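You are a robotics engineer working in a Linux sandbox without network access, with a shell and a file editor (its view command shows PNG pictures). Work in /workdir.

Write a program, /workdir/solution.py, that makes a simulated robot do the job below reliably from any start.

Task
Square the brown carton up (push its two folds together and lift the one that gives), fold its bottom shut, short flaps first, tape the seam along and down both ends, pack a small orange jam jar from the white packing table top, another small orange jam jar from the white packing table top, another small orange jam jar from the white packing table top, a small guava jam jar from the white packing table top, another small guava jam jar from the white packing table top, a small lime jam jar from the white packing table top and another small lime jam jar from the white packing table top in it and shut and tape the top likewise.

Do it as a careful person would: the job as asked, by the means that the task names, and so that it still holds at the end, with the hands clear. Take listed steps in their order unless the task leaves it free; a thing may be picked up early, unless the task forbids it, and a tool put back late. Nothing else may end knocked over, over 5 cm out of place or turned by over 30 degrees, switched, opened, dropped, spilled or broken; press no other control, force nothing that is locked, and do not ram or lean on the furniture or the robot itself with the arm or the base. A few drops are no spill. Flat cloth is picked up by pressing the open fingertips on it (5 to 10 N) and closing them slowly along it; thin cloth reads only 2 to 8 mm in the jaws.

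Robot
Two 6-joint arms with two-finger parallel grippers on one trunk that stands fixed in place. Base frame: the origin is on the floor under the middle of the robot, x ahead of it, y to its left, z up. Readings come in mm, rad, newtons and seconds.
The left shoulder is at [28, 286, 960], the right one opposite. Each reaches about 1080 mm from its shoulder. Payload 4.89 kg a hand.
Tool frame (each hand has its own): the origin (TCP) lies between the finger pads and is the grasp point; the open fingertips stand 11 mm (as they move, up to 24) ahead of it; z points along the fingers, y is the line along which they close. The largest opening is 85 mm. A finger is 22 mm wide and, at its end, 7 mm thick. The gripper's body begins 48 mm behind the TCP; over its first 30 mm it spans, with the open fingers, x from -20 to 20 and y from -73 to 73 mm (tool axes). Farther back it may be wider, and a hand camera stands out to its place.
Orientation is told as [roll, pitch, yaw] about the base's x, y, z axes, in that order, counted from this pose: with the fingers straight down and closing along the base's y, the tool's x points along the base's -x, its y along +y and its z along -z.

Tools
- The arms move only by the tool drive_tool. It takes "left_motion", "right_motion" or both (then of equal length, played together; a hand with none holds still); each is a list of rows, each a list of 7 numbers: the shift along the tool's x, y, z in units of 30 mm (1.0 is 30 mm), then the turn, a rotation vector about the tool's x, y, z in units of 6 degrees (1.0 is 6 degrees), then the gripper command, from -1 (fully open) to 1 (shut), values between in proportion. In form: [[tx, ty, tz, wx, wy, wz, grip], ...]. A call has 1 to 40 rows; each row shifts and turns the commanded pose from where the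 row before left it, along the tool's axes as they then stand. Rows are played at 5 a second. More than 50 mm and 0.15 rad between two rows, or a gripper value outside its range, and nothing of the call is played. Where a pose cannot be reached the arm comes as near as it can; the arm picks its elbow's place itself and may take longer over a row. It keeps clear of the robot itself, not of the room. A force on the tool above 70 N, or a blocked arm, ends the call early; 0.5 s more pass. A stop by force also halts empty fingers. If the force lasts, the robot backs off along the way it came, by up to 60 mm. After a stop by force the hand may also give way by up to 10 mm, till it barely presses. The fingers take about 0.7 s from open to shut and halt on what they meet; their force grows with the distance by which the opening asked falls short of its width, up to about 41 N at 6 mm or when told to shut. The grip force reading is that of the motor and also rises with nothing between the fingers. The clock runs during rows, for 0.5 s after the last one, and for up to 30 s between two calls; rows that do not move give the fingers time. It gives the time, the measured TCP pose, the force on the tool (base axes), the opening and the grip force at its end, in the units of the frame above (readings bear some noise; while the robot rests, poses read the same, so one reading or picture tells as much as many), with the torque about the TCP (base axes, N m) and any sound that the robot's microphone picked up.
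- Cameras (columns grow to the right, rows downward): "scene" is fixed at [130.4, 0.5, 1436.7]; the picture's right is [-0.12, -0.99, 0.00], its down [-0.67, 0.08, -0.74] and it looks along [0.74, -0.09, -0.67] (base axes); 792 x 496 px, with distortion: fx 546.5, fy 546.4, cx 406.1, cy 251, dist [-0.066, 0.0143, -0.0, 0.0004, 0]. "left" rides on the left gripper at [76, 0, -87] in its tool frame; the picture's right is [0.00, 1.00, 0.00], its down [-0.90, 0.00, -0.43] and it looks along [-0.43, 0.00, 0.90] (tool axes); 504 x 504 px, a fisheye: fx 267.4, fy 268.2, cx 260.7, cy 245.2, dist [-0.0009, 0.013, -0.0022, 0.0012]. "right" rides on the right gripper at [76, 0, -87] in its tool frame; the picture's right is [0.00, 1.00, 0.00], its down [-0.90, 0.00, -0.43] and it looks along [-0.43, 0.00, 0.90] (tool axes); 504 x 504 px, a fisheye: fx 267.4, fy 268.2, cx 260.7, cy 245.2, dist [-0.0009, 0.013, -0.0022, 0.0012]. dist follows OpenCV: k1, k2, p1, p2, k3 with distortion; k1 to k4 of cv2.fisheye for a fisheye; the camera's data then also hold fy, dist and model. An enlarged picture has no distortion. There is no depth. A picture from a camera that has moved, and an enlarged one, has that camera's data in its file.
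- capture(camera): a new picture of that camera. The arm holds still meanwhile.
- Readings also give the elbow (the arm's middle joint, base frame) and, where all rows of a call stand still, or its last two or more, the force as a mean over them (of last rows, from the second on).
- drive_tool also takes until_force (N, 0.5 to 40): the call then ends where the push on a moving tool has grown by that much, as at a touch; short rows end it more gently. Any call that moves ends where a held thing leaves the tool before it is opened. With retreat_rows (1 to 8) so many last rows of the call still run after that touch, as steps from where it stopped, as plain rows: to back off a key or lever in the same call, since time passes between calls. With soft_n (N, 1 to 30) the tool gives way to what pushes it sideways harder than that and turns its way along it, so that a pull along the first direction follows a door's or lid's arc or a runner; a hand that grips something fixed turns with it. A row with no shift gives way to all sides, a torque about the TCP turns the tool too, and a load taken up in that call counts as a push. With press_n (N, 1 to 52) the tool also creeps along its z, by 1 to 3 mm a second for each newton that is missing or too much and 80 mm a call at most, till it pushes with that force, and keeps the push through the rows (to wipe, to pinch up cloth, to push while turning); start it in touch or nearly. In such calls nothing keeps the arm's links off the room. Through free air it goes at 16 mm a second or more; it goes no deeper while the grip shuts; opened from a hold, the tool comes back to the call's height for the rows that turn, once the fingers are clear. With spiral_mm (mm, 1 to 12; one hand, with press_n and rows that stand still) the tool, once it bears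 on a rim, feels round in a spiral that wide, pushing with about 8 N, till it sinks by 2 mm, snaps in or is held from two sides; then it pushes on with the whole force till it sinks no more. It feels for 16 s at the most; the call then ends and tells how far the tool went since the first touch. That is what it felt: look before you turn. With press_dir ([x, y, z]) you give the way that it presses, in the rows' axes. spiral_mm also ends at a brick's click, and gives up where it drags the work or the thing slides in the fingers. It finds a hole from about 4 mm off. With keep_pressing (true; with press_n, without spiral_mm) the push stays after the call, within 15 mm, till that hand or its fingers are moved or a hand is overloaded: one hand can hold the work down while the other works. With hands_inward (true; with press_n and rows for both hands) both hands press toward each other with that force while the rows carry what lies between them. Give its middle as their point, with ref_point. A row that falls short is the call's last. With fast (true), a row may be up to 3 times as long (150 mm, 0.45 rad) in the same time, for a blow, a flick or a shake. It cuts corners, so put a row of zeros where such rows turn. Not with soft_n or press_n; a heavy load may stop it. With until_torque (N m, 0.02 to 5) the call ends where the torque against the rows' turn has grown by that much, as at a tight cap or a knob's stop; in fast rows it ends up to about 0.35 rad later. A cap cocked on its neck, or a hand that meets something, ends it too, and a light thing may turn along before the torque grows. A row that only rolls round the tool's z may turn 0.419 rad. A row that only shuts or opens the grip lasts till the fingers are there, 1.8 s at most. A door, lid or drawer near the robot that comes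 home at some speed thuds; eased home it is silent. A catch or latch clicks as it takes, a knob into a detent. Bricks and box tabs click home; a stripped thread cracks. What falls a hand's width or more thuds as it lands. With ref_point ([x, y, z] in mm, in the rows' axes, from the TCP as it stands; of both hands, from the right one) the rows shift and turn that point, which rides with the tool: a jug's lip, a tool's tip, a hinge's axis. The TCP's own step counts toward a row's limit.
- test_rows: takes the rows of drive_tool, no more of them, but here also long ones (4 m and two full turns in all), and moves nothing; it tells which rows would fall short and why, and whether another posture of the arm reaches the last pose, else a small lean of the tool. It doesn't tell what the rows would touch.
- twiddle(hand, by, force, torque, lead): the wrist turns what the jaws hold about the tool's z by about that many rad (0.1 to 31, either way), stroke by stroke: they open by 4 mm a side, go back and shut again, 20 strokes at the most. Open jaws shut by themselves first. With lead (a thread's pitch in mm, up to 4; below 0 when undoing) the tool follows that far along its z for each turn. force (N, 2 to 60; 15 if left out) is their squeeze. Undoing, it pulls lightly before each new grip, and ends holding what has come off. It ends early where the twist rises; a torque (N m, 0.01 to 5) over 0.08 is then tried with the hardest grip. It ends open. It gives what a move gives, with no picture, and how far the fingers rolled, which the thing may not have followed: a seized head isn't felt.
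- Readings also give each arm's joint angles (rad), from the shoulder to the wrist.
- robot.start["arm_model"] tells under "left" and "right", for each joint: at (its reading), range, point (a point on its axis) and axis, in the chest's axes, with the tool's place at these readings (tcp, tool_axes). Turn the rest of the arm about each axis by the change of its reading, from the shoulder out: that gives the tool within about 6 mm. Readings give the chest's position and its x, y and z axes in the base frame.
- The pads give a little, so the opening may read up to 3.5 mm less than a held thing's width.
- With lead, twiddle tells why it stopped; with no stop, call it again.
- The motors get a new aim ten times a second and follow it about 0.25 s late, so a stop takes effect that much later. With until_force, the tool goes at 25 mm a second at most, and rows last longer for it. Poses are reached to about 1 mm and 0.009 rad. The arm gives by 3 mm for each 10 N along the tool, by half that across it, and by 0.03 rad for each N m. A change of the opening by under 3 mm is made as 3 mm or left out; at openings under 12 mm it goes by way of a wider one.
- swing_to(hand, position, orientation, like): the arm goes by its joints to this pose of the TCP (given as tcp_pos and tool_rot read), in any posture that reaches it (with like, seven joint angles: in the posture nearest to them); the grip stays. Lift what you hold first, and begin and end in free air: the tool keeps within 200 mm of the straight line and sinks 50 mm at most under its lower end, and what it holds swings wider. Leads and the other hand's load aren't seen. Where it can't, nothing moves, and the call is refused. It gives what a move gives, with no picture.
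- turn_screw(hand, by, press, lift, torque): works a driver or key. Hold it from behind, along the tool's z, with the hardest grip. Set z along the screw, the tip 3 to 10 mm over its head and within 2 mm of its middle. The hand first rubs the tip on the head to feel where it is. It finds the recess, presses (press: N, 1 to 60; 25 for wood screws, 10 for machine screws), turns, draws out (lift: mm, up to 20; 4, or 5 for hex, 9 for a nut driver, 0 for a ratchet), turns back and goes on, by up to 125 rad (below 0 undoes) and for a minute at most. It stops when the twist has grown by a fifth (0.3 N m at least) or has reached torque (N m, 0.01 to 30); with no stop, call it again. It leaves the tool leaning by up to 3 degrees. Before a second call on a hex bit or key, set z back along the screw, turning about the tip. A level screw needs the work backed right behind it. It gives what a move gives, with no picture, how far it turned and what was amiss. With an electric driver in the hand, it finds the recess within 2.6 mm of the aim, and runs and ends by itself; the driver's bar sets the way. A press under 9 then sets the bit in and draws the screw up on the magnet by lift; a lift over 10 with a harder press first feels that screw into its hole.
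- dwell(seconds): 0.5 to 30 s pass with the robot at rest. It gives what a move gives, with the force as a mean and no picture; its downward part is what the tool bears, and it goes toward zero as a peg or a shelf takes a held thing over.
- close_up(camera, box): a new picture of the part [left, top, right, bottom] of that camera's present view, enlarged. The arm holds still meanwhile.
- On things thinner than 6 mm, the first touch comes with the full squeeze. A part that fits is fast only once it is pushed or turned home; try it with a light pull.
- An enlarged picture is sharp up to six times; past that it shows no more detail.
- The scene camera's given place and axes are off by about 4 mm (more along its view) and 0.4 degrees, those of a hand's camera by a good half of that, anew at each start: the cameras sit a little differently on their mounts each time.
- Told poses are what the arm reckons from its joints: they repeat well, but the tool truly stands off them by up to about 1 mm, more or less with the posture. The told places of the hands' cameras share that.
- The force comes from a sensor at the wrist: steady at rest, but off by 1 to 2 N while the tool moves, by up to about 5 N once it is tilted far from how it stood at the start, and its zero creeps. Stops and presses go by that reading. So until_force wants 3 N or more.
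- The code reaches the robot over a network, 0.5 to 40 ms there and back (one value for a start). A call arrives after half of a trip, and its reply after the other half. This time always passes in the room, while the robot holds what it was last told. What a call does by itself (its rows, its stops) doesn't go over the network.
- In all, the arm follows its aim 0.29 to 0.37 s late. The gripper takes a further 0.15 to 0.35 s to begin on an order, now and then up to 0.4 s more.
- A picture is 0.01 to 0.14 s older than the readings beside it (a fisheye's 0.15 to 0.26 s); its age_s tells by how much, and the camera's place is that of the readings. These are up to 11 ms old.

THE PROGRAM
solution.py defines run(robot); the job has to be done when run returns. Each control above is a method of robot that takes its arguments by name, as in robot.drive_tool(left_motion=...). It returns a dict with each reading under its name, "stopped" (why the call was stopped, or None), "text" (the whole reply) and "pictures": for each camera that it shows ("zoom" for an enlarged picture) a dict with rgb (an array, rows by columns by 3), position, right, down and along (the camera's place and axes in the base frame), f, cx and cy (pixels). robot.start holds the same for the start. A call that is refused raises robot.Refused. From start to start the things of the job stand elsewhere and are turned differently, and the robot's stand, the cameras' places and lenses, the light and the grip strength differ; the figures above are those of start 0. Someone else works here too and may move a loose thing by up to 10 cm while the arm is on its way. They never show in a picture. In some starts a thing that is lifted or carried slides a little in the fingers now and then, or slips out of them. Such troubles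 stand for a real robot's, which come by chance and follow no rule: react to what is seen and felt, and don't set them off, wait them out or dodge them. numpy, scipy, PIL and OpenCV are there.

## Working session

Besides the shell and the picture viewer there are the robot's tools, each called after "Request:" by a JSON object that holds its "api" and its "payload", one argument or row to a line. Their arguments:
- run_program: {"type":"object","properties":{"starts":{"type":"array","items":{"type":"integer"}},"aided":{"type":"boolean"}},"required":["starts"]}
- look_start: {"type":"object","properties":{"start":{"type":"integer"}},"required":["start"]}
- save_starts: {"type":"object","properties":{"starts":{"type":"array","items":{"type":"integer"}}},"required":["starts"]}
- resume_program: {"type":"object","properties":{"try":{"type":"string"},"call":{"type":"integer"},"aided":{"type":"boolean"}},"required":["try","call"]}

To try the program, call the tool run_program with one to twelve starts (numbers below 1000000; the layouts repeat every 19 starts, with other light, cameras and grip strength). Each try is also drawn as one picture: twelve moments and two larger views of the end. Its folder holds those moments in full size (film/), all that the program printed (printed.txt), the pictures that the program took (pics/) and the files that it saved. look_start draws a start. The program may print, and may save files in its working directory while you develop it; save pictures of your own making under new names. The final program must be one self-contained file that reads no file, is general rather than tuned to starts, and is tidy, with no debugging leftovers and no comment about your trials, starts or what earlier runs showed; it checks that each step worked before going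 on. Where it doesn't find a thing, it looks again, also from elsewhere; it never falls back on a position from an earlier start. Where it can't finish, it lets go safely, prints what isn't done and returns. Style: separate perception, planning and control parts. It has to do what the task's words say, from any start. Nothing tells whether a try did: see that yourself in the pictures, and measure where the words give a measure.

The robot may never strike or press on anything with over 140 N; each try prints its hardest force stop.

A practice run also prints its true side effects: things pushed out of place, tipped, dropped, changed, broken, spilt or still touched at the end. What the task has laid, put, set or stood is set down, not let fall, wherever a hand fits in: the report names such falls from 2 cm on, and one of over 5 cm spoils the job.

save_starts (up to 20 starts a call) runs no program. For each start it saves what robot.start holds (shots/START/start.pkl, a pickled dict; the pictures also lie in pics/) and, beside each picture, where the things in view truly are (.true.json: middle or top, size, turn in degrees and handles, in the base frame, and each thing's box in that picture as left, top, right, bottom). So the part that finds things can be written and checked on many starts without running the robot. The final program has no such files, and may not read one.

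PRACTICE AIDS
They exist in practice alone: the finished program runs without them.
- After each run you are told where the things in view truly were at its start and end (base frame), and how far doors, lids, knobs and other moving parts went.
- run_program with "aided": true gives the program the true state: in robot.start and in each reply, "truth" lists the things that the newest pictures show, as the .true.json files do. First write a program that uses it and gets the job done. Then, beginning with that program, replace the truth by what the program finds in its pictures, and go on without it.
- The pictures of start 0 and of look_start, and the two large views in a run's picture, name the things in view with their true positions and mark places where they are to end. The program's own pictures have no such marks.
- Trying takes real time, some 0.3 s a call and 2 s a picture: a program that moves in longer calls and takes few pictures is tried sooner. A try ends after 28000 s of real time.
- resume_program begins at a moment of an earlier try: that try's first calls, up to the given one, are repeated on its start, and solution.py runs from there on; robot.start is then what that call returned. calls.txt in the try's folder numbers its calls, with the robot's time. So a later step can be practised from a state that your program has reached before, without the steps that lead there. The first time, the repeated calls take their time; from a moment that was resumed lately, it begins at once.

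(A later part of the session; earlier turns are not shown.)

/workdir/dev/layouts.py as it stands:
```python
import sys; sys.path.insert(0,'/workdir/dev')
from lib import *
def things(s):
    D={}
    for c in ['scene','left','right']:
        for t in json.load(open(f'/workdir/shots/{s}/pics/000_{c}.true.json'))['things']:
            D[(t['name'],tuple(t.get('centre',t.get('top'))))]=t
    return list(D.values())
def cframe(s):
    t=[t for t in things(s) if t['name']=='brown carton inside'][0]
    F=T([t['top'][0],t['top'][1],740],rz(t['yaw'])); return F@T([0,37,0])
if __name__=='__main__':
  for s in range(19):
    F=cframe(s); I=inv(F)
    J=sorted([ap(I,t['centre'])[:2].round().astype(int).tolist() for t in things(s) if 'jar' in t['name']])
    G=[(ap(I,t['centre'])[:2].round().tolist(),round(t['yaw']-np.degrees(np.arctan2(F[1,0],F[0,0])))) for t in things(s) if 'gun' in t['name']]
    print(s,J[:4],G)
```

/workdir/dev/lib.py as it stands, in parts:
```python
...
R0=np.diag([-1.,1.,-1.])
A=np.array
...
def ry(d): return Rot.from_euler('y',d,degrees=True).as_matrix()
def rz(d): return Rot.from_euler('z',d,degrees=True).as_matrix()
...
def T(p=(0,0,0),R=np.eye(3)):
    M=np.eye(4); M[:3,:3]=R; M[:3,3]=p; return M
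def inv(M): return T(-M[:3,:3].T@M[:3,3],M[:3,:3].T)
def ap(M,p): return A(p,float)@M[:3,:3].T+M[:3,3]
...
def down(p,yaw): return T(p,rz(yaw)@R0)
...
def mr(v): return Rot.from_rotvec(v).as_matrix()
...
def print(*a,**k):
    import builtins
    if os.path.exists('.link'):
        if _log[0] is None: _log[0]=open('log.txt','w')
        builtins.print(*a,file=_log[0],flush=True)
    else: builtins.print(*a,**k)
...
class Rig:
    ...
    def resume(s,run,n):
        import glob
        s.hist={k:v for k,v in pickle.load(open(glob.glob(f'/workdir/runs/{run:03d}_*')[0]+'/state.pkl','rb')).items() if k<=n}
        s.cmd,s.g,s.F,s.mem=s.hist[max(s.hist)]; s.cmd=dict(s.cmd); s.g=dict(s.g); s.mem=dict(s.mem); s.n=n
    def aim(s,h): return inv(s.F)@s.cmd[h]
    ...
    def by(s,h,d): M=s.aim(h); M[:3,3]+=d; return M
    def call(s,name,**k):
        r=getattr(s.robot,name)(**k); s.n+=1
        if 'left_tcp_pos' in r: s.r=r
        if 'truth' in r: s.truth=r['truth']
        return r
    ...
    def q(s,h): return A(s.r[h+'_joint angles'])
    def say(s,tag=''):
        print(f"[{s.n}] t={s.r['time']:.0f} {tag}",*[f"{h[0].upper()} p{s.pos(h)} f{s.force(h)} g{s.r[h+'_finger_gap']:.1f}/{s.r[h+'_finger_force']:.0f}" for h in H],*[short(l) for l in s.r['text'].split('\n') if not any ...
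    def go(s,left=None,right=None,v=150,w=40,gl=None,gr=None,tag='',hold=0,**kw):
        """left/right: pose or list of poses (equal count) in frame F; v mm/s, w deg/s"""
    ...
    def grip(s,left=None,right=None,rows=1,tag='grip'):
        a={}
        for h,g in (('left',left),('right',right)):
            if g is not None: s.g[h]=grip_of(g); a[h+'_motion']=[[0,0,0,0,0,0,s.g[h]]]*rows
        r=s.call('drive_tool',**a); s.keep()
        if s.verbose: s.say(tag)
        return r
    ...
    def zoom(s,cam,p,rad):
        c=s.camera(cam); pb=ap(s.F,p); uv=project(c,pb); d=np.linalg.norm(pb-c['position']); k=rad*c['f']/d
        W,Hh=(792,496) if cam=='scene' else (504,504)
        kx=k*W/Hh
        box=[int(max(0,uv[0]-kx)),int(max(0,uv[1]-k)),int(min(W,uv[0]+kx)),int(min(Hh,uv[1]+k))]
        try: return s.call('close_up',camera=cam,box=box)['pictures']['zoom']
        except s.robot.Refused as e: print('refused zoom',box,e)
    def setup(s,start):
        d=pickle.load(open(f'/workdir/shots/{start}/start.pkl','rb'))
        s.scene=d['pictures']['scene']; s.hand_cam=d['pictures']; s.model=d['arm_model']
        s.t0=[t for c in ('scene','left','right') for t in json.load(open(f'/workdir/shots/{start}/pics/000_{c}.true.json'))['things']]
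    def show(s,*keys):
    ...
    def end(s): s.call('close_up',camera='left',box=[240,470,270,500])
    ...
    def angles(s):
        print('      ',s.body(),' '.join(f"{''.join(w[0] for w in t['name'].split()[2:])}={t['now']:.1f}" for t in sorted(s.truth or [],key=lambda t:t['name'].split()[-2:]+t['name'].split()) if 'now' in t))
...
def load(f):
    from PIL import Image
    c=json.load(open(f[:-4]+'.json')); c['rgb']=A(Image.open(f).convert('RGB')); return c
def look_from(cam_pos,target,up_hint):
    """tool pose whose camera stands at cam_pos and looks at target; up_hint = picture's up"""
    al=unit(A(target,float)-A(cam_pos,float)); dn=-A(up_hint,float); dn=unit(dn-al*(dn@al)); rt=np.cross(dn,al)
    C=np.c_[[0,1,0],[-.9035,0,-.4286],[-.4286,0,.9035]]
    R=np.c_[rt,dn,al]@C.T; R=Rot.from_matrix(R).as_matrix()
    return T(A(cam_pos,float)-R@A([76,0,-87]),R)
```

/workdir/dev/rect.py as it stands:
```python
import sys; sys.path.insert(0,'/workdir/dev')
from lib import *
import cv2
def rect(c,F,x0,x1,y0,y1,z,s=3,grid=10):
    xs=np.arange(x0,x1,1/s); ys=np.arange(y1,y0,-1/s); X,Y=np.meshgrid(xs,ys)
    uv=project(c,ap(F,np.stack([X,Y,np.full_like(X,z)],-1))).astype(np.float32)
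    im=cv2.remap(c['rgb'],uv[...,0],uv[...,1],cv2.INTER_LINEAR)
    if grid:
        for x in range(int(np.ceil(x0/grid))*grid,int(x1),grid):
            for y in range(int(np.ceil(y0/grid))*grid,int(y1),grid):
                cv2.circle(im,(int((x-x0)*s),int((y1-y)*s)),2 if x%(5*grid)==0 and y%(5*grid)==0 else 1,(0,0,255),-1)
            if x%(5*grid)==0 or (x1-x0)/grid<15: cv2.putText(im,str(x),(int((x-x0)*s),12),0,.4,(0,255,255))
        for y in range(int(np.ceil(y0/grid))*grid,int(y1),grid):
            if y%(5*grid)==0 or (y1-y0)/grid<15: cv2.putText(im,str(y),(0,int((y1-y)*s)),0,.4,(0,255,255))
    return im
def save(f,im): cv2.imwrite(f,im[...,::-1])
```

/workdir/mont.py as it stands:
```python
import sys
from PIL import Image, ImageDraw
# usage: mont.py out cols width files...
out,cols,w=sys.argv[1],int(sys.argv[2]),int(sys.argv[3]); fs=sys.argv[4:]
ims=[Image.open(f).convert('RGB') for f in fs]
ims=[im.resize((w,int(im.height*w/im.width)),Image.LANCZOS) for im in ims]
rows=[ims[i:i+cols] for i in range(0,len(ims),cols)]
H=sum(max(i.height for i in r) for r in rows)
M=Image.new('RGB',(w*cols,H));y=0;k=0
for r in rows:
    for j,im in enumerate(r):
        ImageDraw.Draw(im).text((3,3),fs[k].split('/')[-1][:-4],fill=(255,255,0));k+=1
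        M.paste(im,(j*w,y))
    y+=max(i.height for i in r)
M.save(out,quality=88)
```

View /workdir/view/a.jpg

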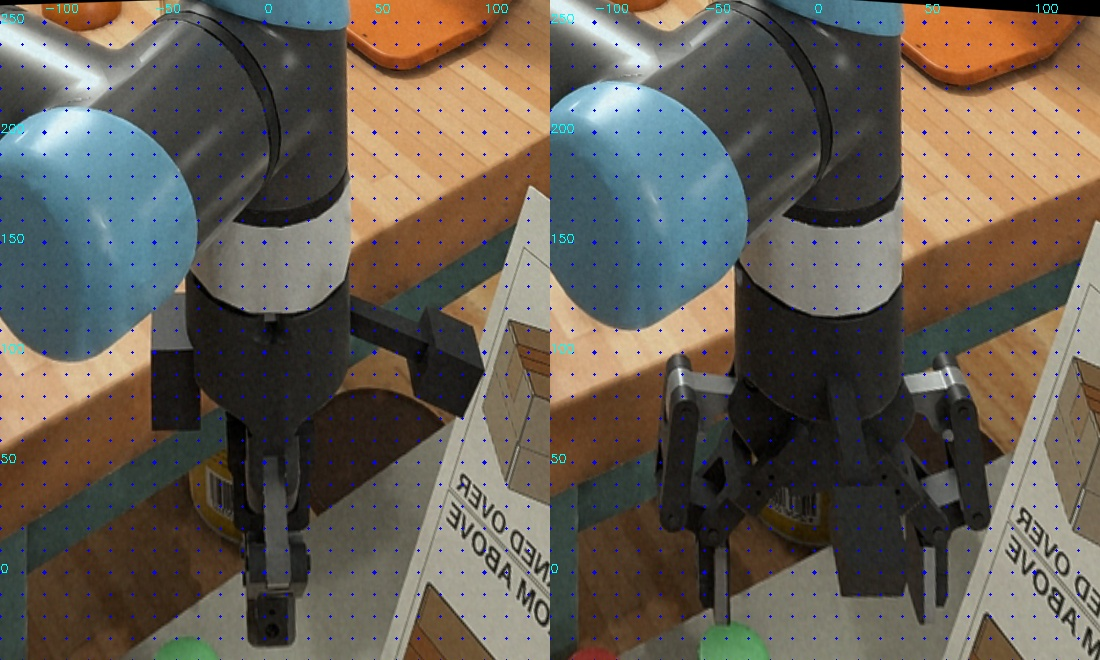

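```bash
cd /workdir
cat > solution.py <<'E'
import sys,time; sys.path.insert(0,'/workdir/dev')
from lib import *
from layouts import cframe
def run(robot):
    g=Rig(robot); g.setup(15); g.resume(6,25)
    g.verbose=False
    x0=253.3
    def arc(a,dz=0):
        r=np.radians(a); pre=np.interp(a,[0,8,20,40,90],[0,0,0,4,2])
        return down([x0-pre-140*(1-np.cos(r)),0,25.5+140*(np.sin(r)-.035)-np.interp(a,[15,50],[0,12])+dz],0)
    def lefthand(t): return T([-105,0,1.5+22*np.sin(np.radians(t))],ry(-t))@T([-11,0,24],R0)
    g.go(right=g.by('right',[30,0,0]),v=30); g.angles()
    g.call('dwell',seconds=5); g.angles()
    g.zoom('scene',[70,0,30],150)
    lw=[t['now'] for t in g.truth if t['name'].endswith(('left wall','right wall'))][0]
    a0=lw-6
    g.go(right=[T(arc(a0)[:3,3]+[20,0,0],R0),arc(a0)],left=lefthand(25)); g.angles()
    for top in (105,120):
        aa=np.linspace(a0,top,12)[1:]
        g.go(right=[arc(b) for b in aa],left=[lefthand(np.interp(b,[50,100],[25,45])) for b in aa],v=60,hold=2); g.say(); g.angles()
        g.call('dwell',seconds=3); g.say()
        for b in (75,55,35,a0):
            g.go(right=arc(b),v=60,hold=2); g.angles()
    g.go(right=g.by('right',[30,0,0]),v=30); g.angles()
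    g.end()
E
```

```text
(no output)
```

Request:
{"api": "resume_program", "payload": {
  "try": "006_start15",
  "call": 25,
  "aided": true
}}

```text
start 15: the program ran to its end; ended at 83 s after 18 calls; force stops 1, the hardest at 82 N; side effects: none; picture: runs/007_start15/film.png
truly, at the start (base frame, mm): brown carton middle [467.0, 130.0, 742.0], turned -21.0 degrees; small orange jam jar middle [736.0, -170.0, 766.0], turned -63.0 degrees; brown carton inside top [454.0, 96.0, 813.0], turned -21.0 degrees; small orange jam jar middle [645.0, -130.0, 766.0], turned -41.0 degrees; small orange jam jar middle [704.0, -49.0, 766.0], turned -49.0 degrees; small guava jam jar middle [808.0, -101.0, 766.0], turned -62.0 degrees; small guava jam jar middle [750.0, 2.0, 766.0], turned -73.0 degrees; small lime jam jar middle [850.0, -31.0, 766.0], turned -17.0 degrees; small lime jam jar middle [817.0, 49.0, 766.0], turned -56.0 degrees; carton leaflet middle [787.0, 276.0, 873.0], turned -45.0 degrees; ice pop mould middle [897.0, -190.0, 942.0], turned -41.0 degrees; ice pop mould middle [945.0, -238.0, 942.0], turned -48.0 degrees; ice pop mould middle [993.0, -286.0, 942.0], turned -43.0 degrees; brown carton back top flap middle [626.0, 155.0, 751.0], turned to 0.0 degrees (shut 90.0, open 0.0); churn leaflet middle [946.0, 501.0, 873.0], turned 135.0 degrees; ice pop mould middle [981.0, -154.0, 942.0], turned -51.0 degrees
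truly, at the end (base frame, mm): brown carton middle [464.0, 132.0, 742.0], turned -21.0 degrees; small orange jam jar middle [736.0, -170.0, 766.0], turned -63.0 degrees; brown carton inside top [451.0, 98.0, 813.0], turned -21.0 degrees; small orange jam jar middle [645.0, -130.0, 766.0], turned -41.0 degrees; small orange jam jar middle [704.0, -49.0, 766.0], turned -49.0 degrees; small guava jam jar middle [808.0, -101.0, 766.0], turned -62.0 degrees; small guava jam jar middle [750.0, 2.0, 766.0], turned -73.0 degrees; small lime jam jar middle [850.0, -31.0, 766.0], turned -17.0 degrees; small lime jam jar middle [817.0, 49.0, 766.0], turned -56.0 degrees; brown carton left wall middle [407.0, 155.0, 799.0], turned to 50.4 degrees (shut 90.0, open 0.0); brown carton left bottom flap middle [380.0, 85.0, 799.0], turned to 0.0 degrees (shut 90.0, open 0.0); brown carton left top flap middle [434.0, 224.0, 799.0], turned to 0.0 degrees (shut 90.0, open 0.0); brown carton right wall middle [605.0, 78.0, 796.0], turned to 50.4 degrees (shut 90.0, open 0.0); brown carton right bottom flap middle [578.0, 8.0, 796.0], turned to -0.0 degrees (shut 90.0, open 0.0); brown carton right top flap middle [632.0, 148.0, 796.0], turned to -0.0 degrees (shut 90.0, open 0.0); brown carton front bottom flap middle [436.0, 59.0, 742.0], turned to 0.0 degrees (shut 90.0, open 0.0)
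truly, parts that move: brown carton back top flap turns from 90 (shut) to 0 (open) degrees: 0 at the start, 0 to 0 on the way, 0 at the end; brown carton left wall turns from 90 (shut) to 0 (open) degrees: 2 at the start, 2 to 105.7 on the way, 50.4 at the end; brown carton right wall turns from 90 (shut) to 0 (open) degrees: 2 at the start, 2 to 105.7 on the way, 50.4 at the end; brown carton left top flap turns from 90 (shut) to 0 (open) degrees: 0 at the start, 0 to 0 on the way, 0 at the end; brown carton left bottom flap turns from 90 (shut) to 0 (open) degrees: 0 at the start, 0 to 0 on the way, 0 at the end; brown carton back wall turns from 90 (shut) to 0 (open) degrees: 178 at the start, 74.3 to 178 on the way, 129.6 at the end; brown carton right bottom flap turns from 90 (shut) to 0 (open) degrees: -0 at the start, -0 to -0 on the way, -0 at the end; brown carton back bottom flap turns from 90 (shut) to 0 (open) degrees: 0 at the start, 0 to 0 on the way, 0 at the end
```

```bash
cd /workdir; W=130 ./lg; tail -3 $(ls -d runs/* | tail -1)/calls.txt
```

```text
/workdir/runs/007_start15
       c[-2.6  0.6  7. ] yaw0 tilt3 bw=141.3 lbf=0.0 rbf=-0.0 lw=38.7 rw=38.7 ftf=0.0 ltf=0.0
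       c[-2.6  0.6  7. ] yaw0 tilt3 bw=141.3 lbf=0.0 rbf=-0.0 lw=38.7 rw=38.7 ftf=0.0 ltf=0.0
       c[-0.4  0.3  2. ] yaw0 tilt0 bw=142.4 bbf=0.0 lbf=0.0 rbf=-0.0 lw=37.6 rw=37.6 ltf=0.0
[30] t=57  L p[-128.2   -1.    25.5] f[-47.6   3.8  48.5] g30.9/4 R p[ 93.1  -1.8 148.1] f[49.3 -1.2  0.7] g29.9/0
       c[ 4.  -0.1  3. ] yaw0 tilt1 bw=77.4 bbf=0.0 lbf=0.0 rbf=-0.0 lw=102.6 rw=102.6 ltf=0.0
[31] t=60  L p[-121.8   -2.    29.1] f[-13.4   1.4   0.1] g29.2/0 R p[ 96.7  -1.4 148.8] f[12.8 -0.9  0.4] g29.9/0 stops so far: 1
       c[ 0.9 -0.2  2. ] yaw0 tilt0 bw=109.4 bbf=0.0 lbf=0.0 rbf=-0.0 lw=70.6 rw=70.6 ltf=0.0
       c[ 0.9 -0.2  2. ] yaw0 tilt0 bw=129.6 bbf=0.0 lbf=0.0 rbf=-0.0 lw=50.4 rw=50.4 ltf=0.0
       c[ 0.9 -0.2  2. ] yaw0 tilt0 fbf=0.0 lbf=0.0 rbf=-0.0 lw=50.4 rw=50.4 ftf=0.0 ltf=0.0
       c[ 0.9 -0.2  2. ] yaw0 tilt0 fbf=0.0 lbf=0.0 rbf=-0.0 lw=50.4 rw=50.4 ftf=0.0 ltf=0.0
[36] t=71  L p[-130.6   -0.8   26.4] f[ 1.  -0.1  0.7] g29.2/0 R p[114.9  -0.7 168. ] f[ 0.6 -1.2  2.3] g29.9/0 stops so far: 2, t
       c[0.5 0.7 2. ] yaw0 tilt0 bw=90.1 bbf=0.0 lbf=0.0 rbf=-0.0 lw=89.9 rw=89.9 ltf=0.0
[37] t=75  L p[-130.5   -0.7   26.1] f[0.6 0.  0.4] g29.2/0 R p[114.7  -0.6 168. ] f[ 0.9 -0.7  2.3] g29.9/0 stops so far: 2, the 
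       c[0.5 0.7 2. ] yaw0 tilt0 bw=103.6 bbf=0.0 lbf=0.0 rbf=-0.0 lw=76.4 rw=76.4 ltf=0.0
       c[-3.6  0.2  2. ] yaw0 tilt0 bw=125.0 bbf=0.0 lbf=0.0 rbf=-0.0 lw=55.0 rw=55.0 ltf=0.0
       c[-3.6  0.2  2. ] yaw0 tilt0 bw=129.6 fbf=0.0 lbf=0.0 rbf=-0.0 lw=50.4 rw=50.4 ltf=0.0
       c[-3.6  0.2  2. ] yaw0 tilt0 bw=129.6 fbf=0.0 lbf=0.0 rbf=-0.0 lw=50.4 rw=50.4 ltf=0.0
       c[-3.6  0.2  2. ] yaw0 tilt0 fbf=0.0 lbf=0.0 rbf=-0.0 lw=50.4 rw=50.4 ftf=0.0 ltf=0.0
41 81.6 s drive_tool
42 83.3 s drive_tool
43 83.3 s close_up
```

```bash
cd /workdir; ls runs/007*/film; sed -n 26,33p runs/007*/calls.txt; sed -n 4,12p runs/007*/log.txt | cut -c100-400; python3 mont.py view/a.jpg 2 700 $(ls runs/007*/film/*.png | sed -n '4p;5p;8p;9p')
```

```text
00_0s.png
01_6s.png
02_17s.png
03_23s.png
04_30s.png
05_36s.png
06_51s.png
07_57s.png
08_64s.png
09_71s.png
10_83s.png
11_83s.png
26 45.2 s drive_tool
27 50.7 s dwell
28 50.7 s close_up
29 52.0 s drive_tool
30 57.4 s drive_tool
31 59.9 s dwell
32 62.1 s drive_tool
33 64.0 s drive_tool
2  0.7] g29.9/0

9  0.4] g29.9/0 stops so far: 1, the hardest at 82 N stopped (left hand): the force on the tool passed its limit at 82 N (the readings are from after the stop); the commanded pose is now the measured one




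2.3] g29.9/0 stops so far: 2, the hardest at 82 N stopped in row 19 (left hand): the arm was blocked (arm near the robot's body); the commanded pose is now the measured one
```

View /workdir/view/a.jpg

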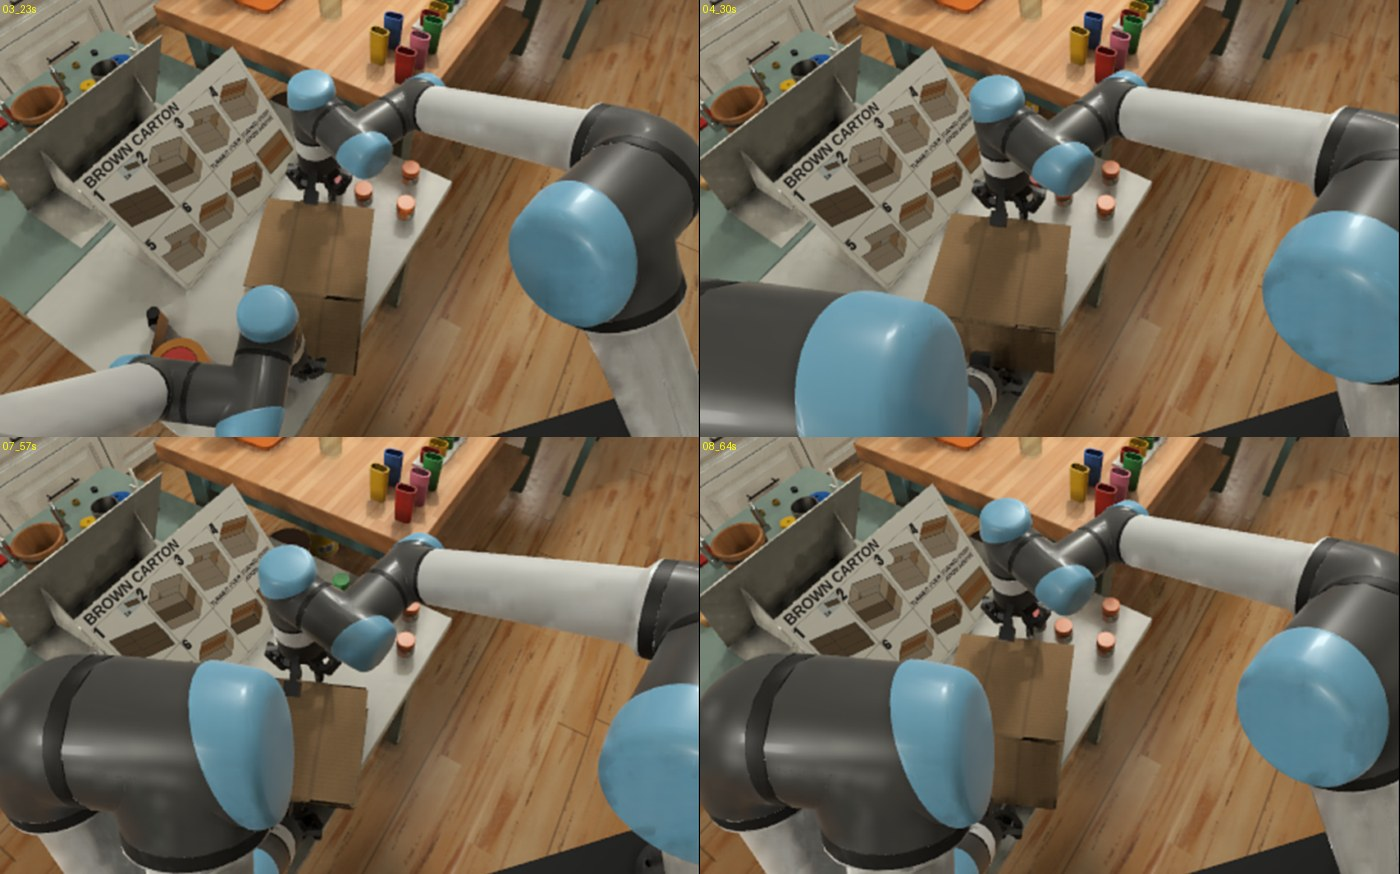

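```bash
cd /workdir
cat > dev/kin.py <<'E'
from lib import *
SIDE={'left':1,'right':-1}
LIM=A([[-2.967,2.967],[-1.658,1.954],[.035,2.862],[-1.152,4.764],[-2.967,2.967],[-3.054,3.054]])
Z=A([0,0,1.])
def chain(h,q):
    s=SIDE[h]; ph=-s*q[0]; d=A([np.cos(ph),np.sin(ph),0]); a=A([-np.sin(ph),np.cos(ph),0]); inn=-s*a
    u=lambda t:np.sin(t)*d+np.cos(t)*Z
    B=A([60,420.*s,960]); E=B+425*u(q[1]); W1=E+392*u(q[1]+q[2]); ps=q[1]+q[2]-q[3]+np.pi/2
    e=u(ps); t=np.sin(q[4])*u(ps+np.pi/2)+np.cos(q[4])*inn; W=W1+134*inn+100*e
    x=mr(-s*t*q[5])@(-e)
    return dict(B=B,E=E,W1=W1,W=W,e=e,t=t,inn=inn,M=T(W+242*t,np.c_[x,np.cross(t,x),t]))
def ik(h,M,flip=1):
    s=SIDE[h]; t=M[:3,2]; W=M[:3,3]-242*t-A([60,420.*s,960]); r=np.hypot(W[0],W[1])
    if r<=134: return None
    ph=np.arctan2(W[1],W[0])+s*np.arcsin(134/r); d=A([np.cos(ph),np.sin(ph),0]); a=A([-np.sin(ph),np.cos(ph),0])
    q5=flip*np.arccos(np.clip(-s*(t@a),-1,1)); ps=np.arctan2(flip*(t@d),flip*t[2])-np.pi/2
    e=np.sin(ps)*d+np.cos(ps)*Z; P=W-100*e; x,z=P@d,P[2]; c=(x*x+z*z-425**2-392**2)/(2*425*392)
    if abs(c)>1: return None
    q3=np.arccos(c); q1=np.arctan2(x,z)-np.arctan2(392*np.sin(q3),425+392*c); q4=(q1+q3+np.pi/2-ps+1.3)%(2*np.pi)-1.3
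    q6=np.arctan2(-s*t@np.cross(-e,M[:3,0]),-e@M[:3,0])
    return A([-s*ph,q1,q3,q4,q5,q6])
def q7(q): return [q[0],q[1],0,*q[2:]]
def q6(q): return A([q[0],q[1],*q[3:]])
if __name__=='__main__':
    np.set_printoptions(precision=3)
    for s in (0,8,16):
        d=pickle.load(open(f'/workdir/shots/{s}/start.pkl','rb'))
        for h in H:
            m=d['arm_model'][h]; q=q6(m['at']); c=chain(h,q); M=T(A(m['tcp'])+[0,0,960],A(m['tool_axes']).T)
            print(c['M'][:3,3]-M[:3,3],np.abs(c['M']-M)[:3,:3].max().round(4),ik(h,M)-q)
E
python3 dev/kin.py; python3 - <<'E'
import sys; sys.path.insert(0,'/workdir/dev')
from rect import *
ims=[rect(load(f'shots/{s}/pics/000_scene.png'),np.eye(4),-250,450,-700,700,798,.5,grid=50) for s in (13,8,2,6)]
save('view/a.jpg',np.hstack(ims))
E
```

```text
[-0.093 -0.101  0.069] 0.0001 [-0.  0. -0.  0.  0. -0.]
[0.041 0.001 0.088] 0.0001 [-0.  0.  0.  0. -0.  0.]
[0.023 0.045 0.04 ] 0.0001 [ 0.  0. -0.  0.  0.  0.]
[ 0.045  0.008 -0.007] 0.0001 [-0. -0.  0.  0. -0. -0.]
[ 0.019 -0.026  0.047] 0.0001 [0. 0. 0. 0. 0. 0.]
[ 0.024 -0.033 -0.028] 0.0002 [-0. -0.  0.  0. -0.  0.]
```

View /workdir/view/a.jpg

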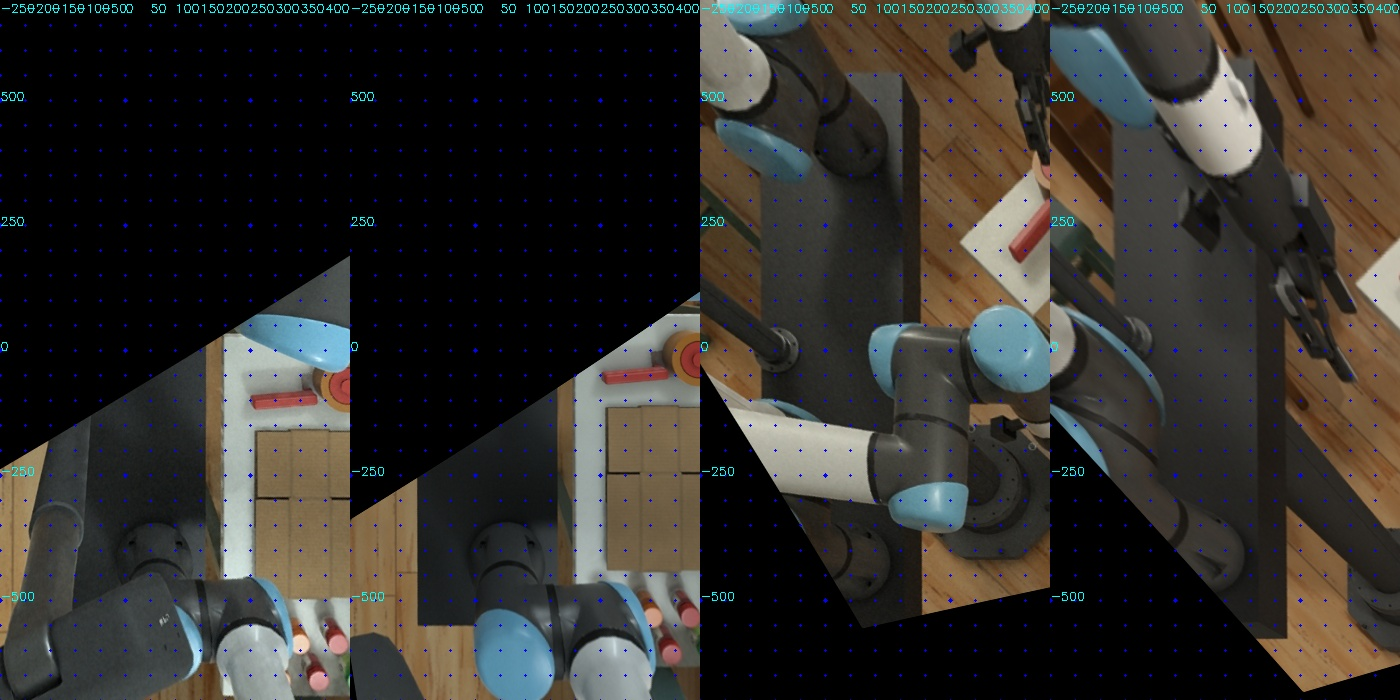

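```bash
cd /workdir
cat > dev/tablefit.py <<'E'
from rect import *; from layouts import *
from scipy.ndimage import gaussian_filter, uniform_filter1d
out={}
for s in range(19):
    C=cframe(s); yaw=-90 if s in(8,13,16,18) else -45
    F=T(C[:3,3],rz(yaw)); c=load(f'shots/{s}/pics/000_scene.png')
    im=rect(c,F,-450,600,-330,600,0,1,grid=0).astype(float)
    sat=(im.max(2)-im.min(2))/(im.max(2)+8); w=(sat<.2)*(im.mean(2)>60)*1.
    y0=lambda y:600-y; x0=lambda x:x+450
    # front edge
    band=w[:,x0(-280):x0(430)]; d=np.array([(band[i-6:i].mean(0)-band[i:i+6].mean(0)).mean() for i in range(y0(-60),y0(-290))]); fy=-60-d.argmax()
    band=w[y0(fy+250):y0(fy+10)]; d=np.array([(band[:,i-6:i].mean(1)-band[:,i:i+6].mean(1)).mean() for i in range(x0(400),x0(520))]); xr=400+d.argmax(); qr=d.max()
    d=np.array([(band[:,i:i+6].mean(1)-band[:,i-6:i].mean(1)).mean() for i in range(x0(-380),x0(-240))]); xl=-380+d.argmax(); ql=d.max()
    G=[ap(inv(F),t['centre'])[:2] for t in things(s) if 'gun' in t['name']]
    L=[ap(inv(F),t['centre'])[:2] for t in things(s) if 'carton leaflet' in t['name']]
    print(s,fy,xl,xr,xr-xl,round(ql,1),round(qr,1),'gun',[g-[xl,fy] for g in G],L)
    out[s]=(F,fy,xl,xr,ql,qr)
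pickle.dump(out,open('dev/tf.pkl','wb'))
E
PYTHONPATH=dev python3 dev/tablefit.py
```

```text
Traceback (most recent call last):
  File "/workdir/dev/tablefit.py", line 1, in <module>
    from rect import *; from layouts import *
    ^^^^^^^^^^^^^^^^^^
  File "/workdir/dev/rect.py", line 3, in <module>
    import cv2
ModuleNotFoundError: No module named 'cv2'
```

```bash
cd /workdir; python3 dev/tablefit.py
```

```text
0 -171 -306 453 759 0.3 0.5 gun [array([ 95.7, 210.5])] []
1 -147 -310 451 761 0.5 0.4 gun [array([ 95.2, 191.4])] [array([164.9, 303.9])]
2 -116 -328 440 768 0.8 0.2 gun [array([100.3, 207. ])] []
3 -247 -307 452 759 0.7 0.7 gun [array([ 91.4, 202.9])] [array([118.1, 221.8])]
4 -109 -314 447 761 0.8 0.6 gun [array([ 99.5, 190.4])] [array([163.8, 340.9])]
5 -159 -311 447 758 0.4 0.6 gun [array([ 90.7, 180.1])] [array([126.9, 306.1])]
6 -183 -349 418 767 0.8 0.3 gun [array([110. , 192.6])] [array([ -1.4, 291. ])]
7 -241 -264 450 714 0.0 0.5 gun [] [array([133. , 231.8])]
8 -183 -304 455 759 0.2 0.2 gun [array([102., 207.])] []
9 -135 -331 424 755 0.1 0.5 gun [] [array([ 57.1, 350.9])]
10 -184 -262 428 690 0.1 0.9 gun [array([ 39.6, 211.5])] [array([ 86.6, 251.7])]
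11 -128 -344 430 774 0.4 0.3 gun [] [array([119.7, 321.6])]
12 -106 -314 449 763 0.6 0.5 gun [array([ 95.6, 198.3])] []
13 -186 -305 458 763 0.1 0.4 gun [array([103., 210.])] []
14 -161 -310 439 749 0.7 0.2 gun [] []
15 -110 -303 448 751 0.3 0.5 gun [] [array([123.2, 328.9])]
16 -198 -324 454 778 0.4 0.2 gun [array([110.2, 213.5])] []
17 -203 -301 451 752 0.4 0.5 gun [array([ 99.6, 206.3])] []
18 -177 -313 459 772 0.4 0.2 gun [array([ 91.8, 192.7])] []
```

```bash
cd /workdir; cat >> dev/layouts.py <<'E'
def tframe(s):
    F,fy,xl,xr,ql,qr=pickle.load(open('/workdir/dev/tf.pkl','rb'))[s]
    x=xl if (ql>.55 and s not in(6,)) or s in (11,16,18) else xr-760
    return F@T([x,fy,0])
def gframe(s):
    t=[t for t in things(s) if 'gun' in t['name']]
    return T([*t[0]['centre'][:2],740],rz(t[0]['yaw'])) if t else tframe(s)@T([98,200,0],rz(95))
E
cat >> dev/kin.py <<'E'
def capsules(h,q):
    c=chain(h,q); i=c['inn']; B,E,W1,W,e,t,M=[c[k] for k in('B','E','W1','W','e','t','M')]
    W2=W1+134*i
    return {'base':(B-130*Z,B,62),'shoulder':(B,B+150*i,60),'upper':(B+138*i,E+138*i,52),'elbow':(E+150*i,E,58),'fore':(E+7*i,W1+7*i,42),
      'w1':(W1-10*i,W2,41),'w2':(W2-20*e,W,41),'w3':(W-20*t,W+140*t,40),
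      'knuckle':(ap(M,[0,-30,-55]),ap(M,[0,30,-55]),24),'finger':(ap(M,[0,0,-30]),ap(M,[0,0,10]),15),
      'cam':(ap(M,[40,0,-110]),ap(M,[83,0,-96]),19),'box':(ap(M,[-38,0,-88]),ap(M,[-38,0,-105]),19)}
def segdist(a,b,c,d):
    u,v,w=b-a,d-c,a-c; A_,B_,C_,D_,E_=u@u,u@v,v@v,u@w,v@w; den=A_*C_-B_*B_
    s=np.clip((B_*E_-C_*D_)/den,0,1) if den>1e-6 else 0.
    t=np.clip((B_*s+E_)/C_,0,1); s=np.clip((B_*t-D_)/A_,0,1)
    return np.linalg.norm(w+s*u-t*v)
def gap(p,q): return segdist(p[0],p[1],q[0],q[1])-p[2]-q[2]
def boxgap(cap,F,lo,hi):
    P=ap(inv(F),np.linspace(cap[0],cap[1],9)); return np.linalg.norm(np.maximum(0,np.maximum(A(lo)-P,P-A(hi))),axis=1).min()-cap[2]
FAR=('w1','w2','w3','knuckle','finger','cam','box')
def selfgap(h,q):
    C=capsules(h,q); o=[]
    for a in FAR:
        for b in ('base','shoulder','upper'): o.append((gap(C[a],C[b]),a+'-'+b))
        o.append((boxgap(C[a],np.eye(4),[-120,-555,700],[160,555,798]),a+'-beam'))
    for a in ('knuckle','finger','cam','box'): o.append((gap(C[a],C['fore']),a+'-fore'))
    o.append((gap(C['fore'],C['base']),'fore-base'))
    return min(o)
def limgap(q): return np.minimum(q-LIM[:,0],LIM[:,1]-q).min()
def pairgap(ql,qr):
    L,R=capsules('left',ql),capsules('right',qr)
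    return min((gap(L[a],R[b]),a+'/'+b) for a in L for b in R)
E
python3 - <<'E'
import sys; sys.path.insert(0,'/workdir/dev')
from kin import *; from layouts import *
for s in range(19):
    F=tframe(s); I=inv(F); G=gframe(s)
    o=[]
    for b in (0,20,40):
        M=G@T([-45,-15,32],ry(-b)@R0); q=ik('left',M)
        o.append((round(selfgap('left',q)[0]),selfgap('left',q)[1],round(limgap(q),2)) if q is not None else None)
    print(s,'L',ap(I,[60,420,740])[:2].round(),'R',ap(I,[60,-420,740])[:2].round(),'C',(I@cframe(s))[:2,3].round(),*[f"{x[0]} {x[1]} {x[2]}|" for x in o])
F=cframe(15)
for t in (25,30,35,40,45):
    q=ik('left',F@T([-105,0,1.5+22*np.sin(np.radians(t))],ry(-t))@T([-11,0,24],R0)); print(t,selfgap('left',q),limgap(q))
E
```

```text
0 L [-340.  -64.] R [ 254. -658.] C [307. 171.] 147 box-fore 0.73| 117 box-fore 0.66| 87 box-fore 0.63|
1 L [-399.  129.] R [ 195. -465.] C [309. 147.] 137 box-fore 0.73| 101 box-fore 0.74| 66 box-fore 0.7|
2 L [-237.  -17.] R [ 357. -611.] C [328. 116.] 140 w2-upper 0.42| 119 box-fore 0.35| 86 box-fore 0.34|
3 L [-249.  -72.] R [ 345. -666.] C [307. 247.] 151 box-fore 0.5| 123 box-fore 0.41| 93 box-fore 0.39|
4 L [-293.  -22.] R [ 301. -616.] C [314. 109.] 146 box-fore 0.54| 115 box-fore 0.48| 82 box-fore 0.48|
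5 L [-247.  -23.] R [ 347. -617.] C [313. 159.] 135 w2-upper 0.4| 116 box-fore 0.35| 81 box-fore 0.35|
6 L [-335.  -32.] R [ 259. -626.] C [342. 183.] 145 box-fore 0.67| 113 box-fore 0.62| 80 box-fore 0.61|
7 L [-190.  -75.] R [ 404. -669.] C [310. 241.] 127 w2-upper 0.38| 95 w2-upper 0.27| 91 w2-beam 0.24|
8 L [-350. -147.] R [ 490. -147.] C [305. 183.] 127 cam-beam 0.89| 87 cam-beam 0.79| 67 cam-beam 0.74|
9 L [-226.   84.] R [ 368. -510.] C [336. 135.] 97 w2-upper 0.29| 95 w2-upper 0.27| 70 box-fore 0.31|
10 L [-178.  -25.] R [ 416. -619.] C [332. 184.] 107 w2-upper 0.31| 77 w2-upper 0.22| 77 w2-upper 0.2|
11 L [-221.   85.] R [ 373. -509.] C [344. 128.] 93 w2-upper 0.27| 90 w2-upper 0.26| 70 box-fore 0.3|
12 L [-341.   24.] R [ 253. -570.] C [314. 106.] 142 box-fore 0.63| 109 box-fore 0.6| 75 box-fore 0.61|
13 L [-403. -144.] R [ 437. -144.] C [302. 186.] 127 cam-beam 1.02| 87 cam-beam 0.92| 67 cam-beam 0.77|
14 L [-309.   38.] R [ 285. -556.] C [310. 161.] 143 box-fore 0.54| 109 box-fore 0.51| 74 box-fore 0.52|
15 L [-181.   27.] R [ 413. -567.] C [312. 110.] 74 w2-upper 0.22| 56 w2-upper 0.16| 64 w2-upper 0.17|
16 L [-340. -205.] R [ 500. -205.] C [324. 198.] 151 box-fore 1.0| 126 box-fore 0.88| 80 w2-beam 0.82|
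17 L [-280.  -68.] R [ 314. -662.] C [309. 203.] 149 box-fore 0.61| 120 box-fore 0.52| 90 box-fore 0.5|
18 L [-356. -151.] R [ 484. -151.] C [313. 177.] 118 cam-beam 0.86| 78 cam-beam 0.76| 57 cam-beam 0.72|
25 (np.float64(43.759386413546224), 'w2-shoulder') 0.11063513195333652
30 (np.float64(33.04987430425484), 'w2-shoulder') 0.07589601753350728
35 (np.float64(25.754043773542747), 'fore-base') 0.0539406466864234
40 (np.float64(5.768841702924291), 'w3-upper') 0.047366941639455984
45 (np.float64(-14.582114045087351), 'w3-upper') 0.047853131852769515
```

```bash
cd /workdir
cat >> dev/lib.py <<'E'
ROLLER=A([141.5,-50.5,29])
def gunpose(c,heading,theta):
    """gun frame with roller centre at c, travelling along heading (deg), nose theta deg ahead of straight down"""
    R=rz(heading)@ry(-theta)@np.c_[[0,0,-1],[-1,0,0],[0,1,0]]
    return T(A(c,float)-R@ROLLER,R)
E
cat > solution.py <<'E'
import sys,time; sys.path.insert(0,'/workdir/dev')
from lib import *
from layouts import *
from kin import *
def run(robot):
    g=Rig(robot); g.setup(12); g.F=tframe(12); G=inv(g.F)@gframe(12)
    GR=T([-45,-15,33],ry(-20)@R0)
    g.go(left=G@GR@T([0,0,-120]),gl=55,v=200,w=60)
    g.go(left=G@GR); g.grip(left=0,rows=2)
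    g.go(left=T([0,0,120])@G@GR,v=100,hold=2); g.zoom('scene',[100,200,130],170); g.show('gun')
    hand=lambda v,z,th: gunpose([120,v,z],90,th)@GR
    g.go(left=hand(120,100,0),right=look_from([400,170,150],[120,170,50],[0,0,1]),w=30,hold=2); g.show('gun'); print(gunpose([120,120,100],90,0)[:3,3],g.q('left'))
    g.zoom('right',[120,120,130],130)
    g.go(left=hand(120,25,0),hold=2)
    g.go(left=hand(120,0,0),until_force=5,v=15,tag='touch'); z=g.aim('left')[2,3]-hand(120,0,0)[2,3]; print('z',z)
    z-=3
    g.go(left=hand(120,z,0),hold=2); g.zoom('right',[120,120,30],60)
    for v in (130,150,180,210):
        g.go(left=hand(v,z,0),v=30,hold=0,tag=f'v{v}')
    g.zoom('right',[120,170,30],90)
    g.go(left=hand(210,z+20,0),v=30,hold=2,tag='up'); g.zoom('right',[120,170,30],90)
    g.go(left=hand(230,z+20,0),v=30,hold=2,tag='on')
    g.go(left=hand(230,z,0),v=30,hold=2,tag='down')
    for th in (20,35,45,52,58,64):
        g.go(left=hand(230,z+max(0,th-51)*.5,th),w=15,hold=2,tag=f'th{th}')
    g.zoom('right',[120,190,30],90)
    g.go(left=hand(240,z+40,64),v=30,hold=2,tag='up'); g.zoom('right',[120,190,30],90)
    g.zoom('scene',[120,190,30],120); g.show('gun','tape')
    g.end()
E
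```

```text
(no output)
```

Request:
{"api": "run_program", "payload": {
  "starts": [12],
  "aided": true
}}

```text
start 12: the program ran to its end; ended at 38 s after 31 calls; force stops 0; side effects: parcel gun is still touched; picture: runs/008_start12/film.png
truly, at the start (base frame, mm): brown carton middle [582.0, 14.0, 742.0], turned -35.0 degrees; small orange jam jar middle [832.0, -280.0, 766.0], turned -36.0 degrees; brown carton inside top [560.0, -16.0, 813.0], turned -35.0 degrees; small orange jam jar middle [811.0, -145.0, 766.0], turned -53.0 degrees; small orange jam jar middle [767.0, -218.0, 766.0], turned -56.0 degrees; small guava jam jar middle [903.0, -209.0, 766.0], turned -46.0 degrees; small guava jam jar middle [848.0, -90.0, 766.0], turned -47.0 degrees; small lime jam jar middle [899.0, -42.0, 766.0], turned -34.0 degrees; small lime jam jar middle [975.0, -122.0, 766.0], turned -31.0 degrees; brown carton back bottom flap middle [650.0, -131.0, 751.0], turned to 0.0 degrees (shut 90.0, open 0.0); red tape gun middle [492.0, 234.0, 769.0], turned 50.0 degrees; brown carton left top flap middle [596.0, 96.0, 748.0], turned to 0.0 degrees (shut 90.0, open 0.0); brown carton front top flap middle [627.0, 78.0, 742.0], turned to 0.0 degrees (shut 90.0, open 0.0); brown carton left wall middle [553.0, 34.0, 748.0], turned to 2.0 degrees (shut 90.0, open 0.0); brown carton back wall middle [696.0, -67.0, 751.0], turned to 178.0 degrees (shut 90.0, open 0.0); brown carton front bottom flap middle [536.0, -50.0, 742.0], turned to 0.0 degrees (shut 90.0, open 0.0)
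truly, at the end (base frame, mm): brown carton middle [582.0, 14.0, 742.0], turned -35.0 degrees; small orange jam jar middle [832.0, -280.0, 766.0], turned -36.0 degrees; brown carton inside top [560.0, -16.0, 813.0], turned -35.0 degrees; small orange jam jar middle [811.0, -144.0, 766.0], turned -53.0 degrees; small orange jam jar middle [767.0, -218.0, 766.0], turned -56.0 degrees; small guava jam jar middle [903.0, -209.0, 766.0], turned -46.0 degrees; small guava jam jar middle [848.0, -90.0, 766.0], turned -47.0 degrees; small lime jam jar middle [899.0, -42.0, 766.0], turned -34.0 degrees; red tape gun middle [472.0, 173.0, 870.0], turned 46.0 degrees; brown carton front top flap middle [627.0, 78.0, 742.0], turned to 0.0 degrees (shut 90.0, open 0.0); brown carton left top flap middle [596.0, 96.0, 748.0], turned to 0.0 degrees (shut 90.0, open 0.0); brown carton left wall middle [553.0, 34.0, 748.0], turned to 2.0 degrees (shut 90.0, open 0.0); brown carton back top flap middle [741.0, -2.0, 751.0], turned to 0.0 degrees (shut 90.0, open 0.0); brown carton front bottom flap middle [536.0, -50.0, 742.0], turned to 0.0 degrees (shut 90.0, open 0.0); brown carton left bottom flap middle [510.0, -27.0, 748.0], turned to 0.0 degrees (shut 90.0, open 0.0); brown carton back wall middle [696.0, -67.0, 751.0], turned to 178.0 degrees (shut 90.0, open 0.0)
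truly, parts that move: brown carton back bottom flap turns from 90 (shut) to 0 (open) degrees: 0 at the start, 0 to 0 on the way, 0 at the end; brown carton left top flap turns from 90 (shut) to 0 (open) degrees: 0 at the start, 0 to 0 on the way, 0 at the end; brown carton front top flap turns from 90 (shut) to 0 (open) degrees: 0 at the start, 0 to 0 on the way, 0 at the end; brown carton left wall turns from 90 (shut) to 0 (open) degrees: 2 at the start, 2 to 2 on the way, 2 at the end; brown carton back wall turns from 90 (shut) to 0 (open) degrees: 178 at the start, 178 to 178 on the way, 178 at the end; brown carton front bottom flap turns from 90 (shut) to 0 (open) degrees: 0 at the start, 0 to 0 on the way, 0 at the end; brown carton left bottom flap turns from 90 (shut) to 0 (open) degrees: 0 at the start, 0 to 0 on the way, 0 at the end; brown carton back top flap turns from 90 (shut) to 0 (open) degrees: 0 at the start, 0 to 0 on the way, 0 at the end
```

```bash
cd /workdir; sed -E 's/ R p\[[^]]*\] f\[[^]]*\] g[0-9./]*//' runs/008*/log.txt | cut -c1-200; python3 mont.py view/a.jpg 4 390 $(ls runs/008*/pics/*zoom.png | head -8)
```

```text
[1] t=2  L p[117.9 114.  145.7] f[0.1 1.3 1.2] g55.2/0
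[2] t=4  L p[114.3 154.8  33.1] f[-0.3  0.8  0.9] g55.2/0
[3] t=5 grip L p[114.2 154.7  33.2] f[0.1 1.2 1.3] g22.1/40
[4] t=8  L p[114.5 154.7 152.5] f[-0.6  1.3 -3.1] g22.1/40
      red tape gun c[ 93.4 199.  147. ] yaw95 size=[307.0, 125.0, 58.0] tilt=2 foot_top_z=[851.0, 923.0]
[6] t=12  L p[116.6  87.9 278.7] f[-0.   1.  -8.6] g22.1/40 the right wrist leant on something, up to 44 N stops so far: 1 stopped in row 21 (right hand): the arm was blocked (hand on something outsid
      red tape gun c[118.2  73.8 231. ] yaw113 size=[307.0, 125.0, 58.0] tilt=88 foot_top_z=[812.0, 1130.0]
[149.   69.5 241.5] [-0.1 -0.1  0.   2.7  3.6  0.8  2.6]
[8] t=14  L p[115.6  84.1 212.3] f[-1.6  0.4 -8.1] g22.1/40 stops so far: 1
[9] t=16 touch L p[116.1  84.3 200.4] f[-1.1  0.7 -8.3] g22.1/40 stops so far: 1 stopped in row 7 (left hand): TOUCH
z 13.888888888888914
[10] t=17  L p[115.6  83.5 199.9] f[-1.2 -0.4  2.1] g22.1/39 stops so far: 1
[12] t=18 v130 L p[115.7  93.4 200.2] f[-0.8 -0.6  2.1] g22.1/40 stops so far: 1
[13] t=20 v150 L p[115.2 113.2 199.9] f[-1.1 -0.8  1.9] g22.1/40 stops so far: 1
[14] t=21 v180 L p[114.8 143.9 199.9] f[-1.6 -0.7  1.7] g22.1/40 stops so far: 1
[15] t=23 v210 L p[114.6 173.2 199.9] f[-0.5 -0.8  1.3] g22.1/40 stops so far: 1
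[17] t=25 up L p[114.9 174.1 217.3] f[-0.7  0.8 -8.4] g22.1/40 stops so far: 1
[19] t=27 on L p[114.7 194.  217.3] f[-0.9  0.1 -8.7] g22.1/40 stops so far: 1
[20] t=29 down L p[114.2 193.  199.7] f[-0.8  0.4  1. ] g22.1/40 stops so far: 1
[21] t=31 th20 L p[114.9 132.3 175.1] f[-0.5  0.4 -3.3] g22.4/40 stops so far: 1
[22] t=32 th35 L p[116.2 113.8 161.4] f[-1.   1.7 -4.2] g22.4/39 left hand OOR: row 3 (row 3: joint 4 at its end; short by 6.0 mm and 0.035 rad) stops so far: 1
[23] t=33 th45 L p[117.3 112.3 160.1] f[-1.6  1.6 -4.4] g22.4/40 left hand OOR: row 1 (row 1: joint 4 at its end; short by 6.0 mm and 0.035 rad) stops so far: 1
[24] t=34 th52 L p[118.  110.4 158.2] f[-1.1  1.3 -5.8] g22.4/40 left hand OOR: row 1 (row 1: joint 4 at its end; short by 6.0 mm and 0.035 rad) stops so far: 1
[25] t=35 th58 L p[119.1 108.7 157.3] f[-0.8  1.1 -6.7] g22.4/40 left hand OOR: row 1 (row 1: joint 4 at its end; short by 6.0 mm and 0.035 rad) stops so far: 1
[26] t=36 th64 L p[120.  106.  155.4] f[-1.4  1.  -8.2] g22.1/40 left hand OOR: row 1 (row 1: joint 4 at its end; short by 6.0 mm and 0.035 rad) stops so far: 1
[28] t=38 up L p[121.  132.7 178.2] f[-1.3  0.5 -8.1] g22.1/40 stops so far: 1
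      red tape gun c[124.6 141.  130. ] yaw91 size=[307.0, 125.0, 58.0] tilt=89 foot_top_z=[706.0, 1033.0]
```

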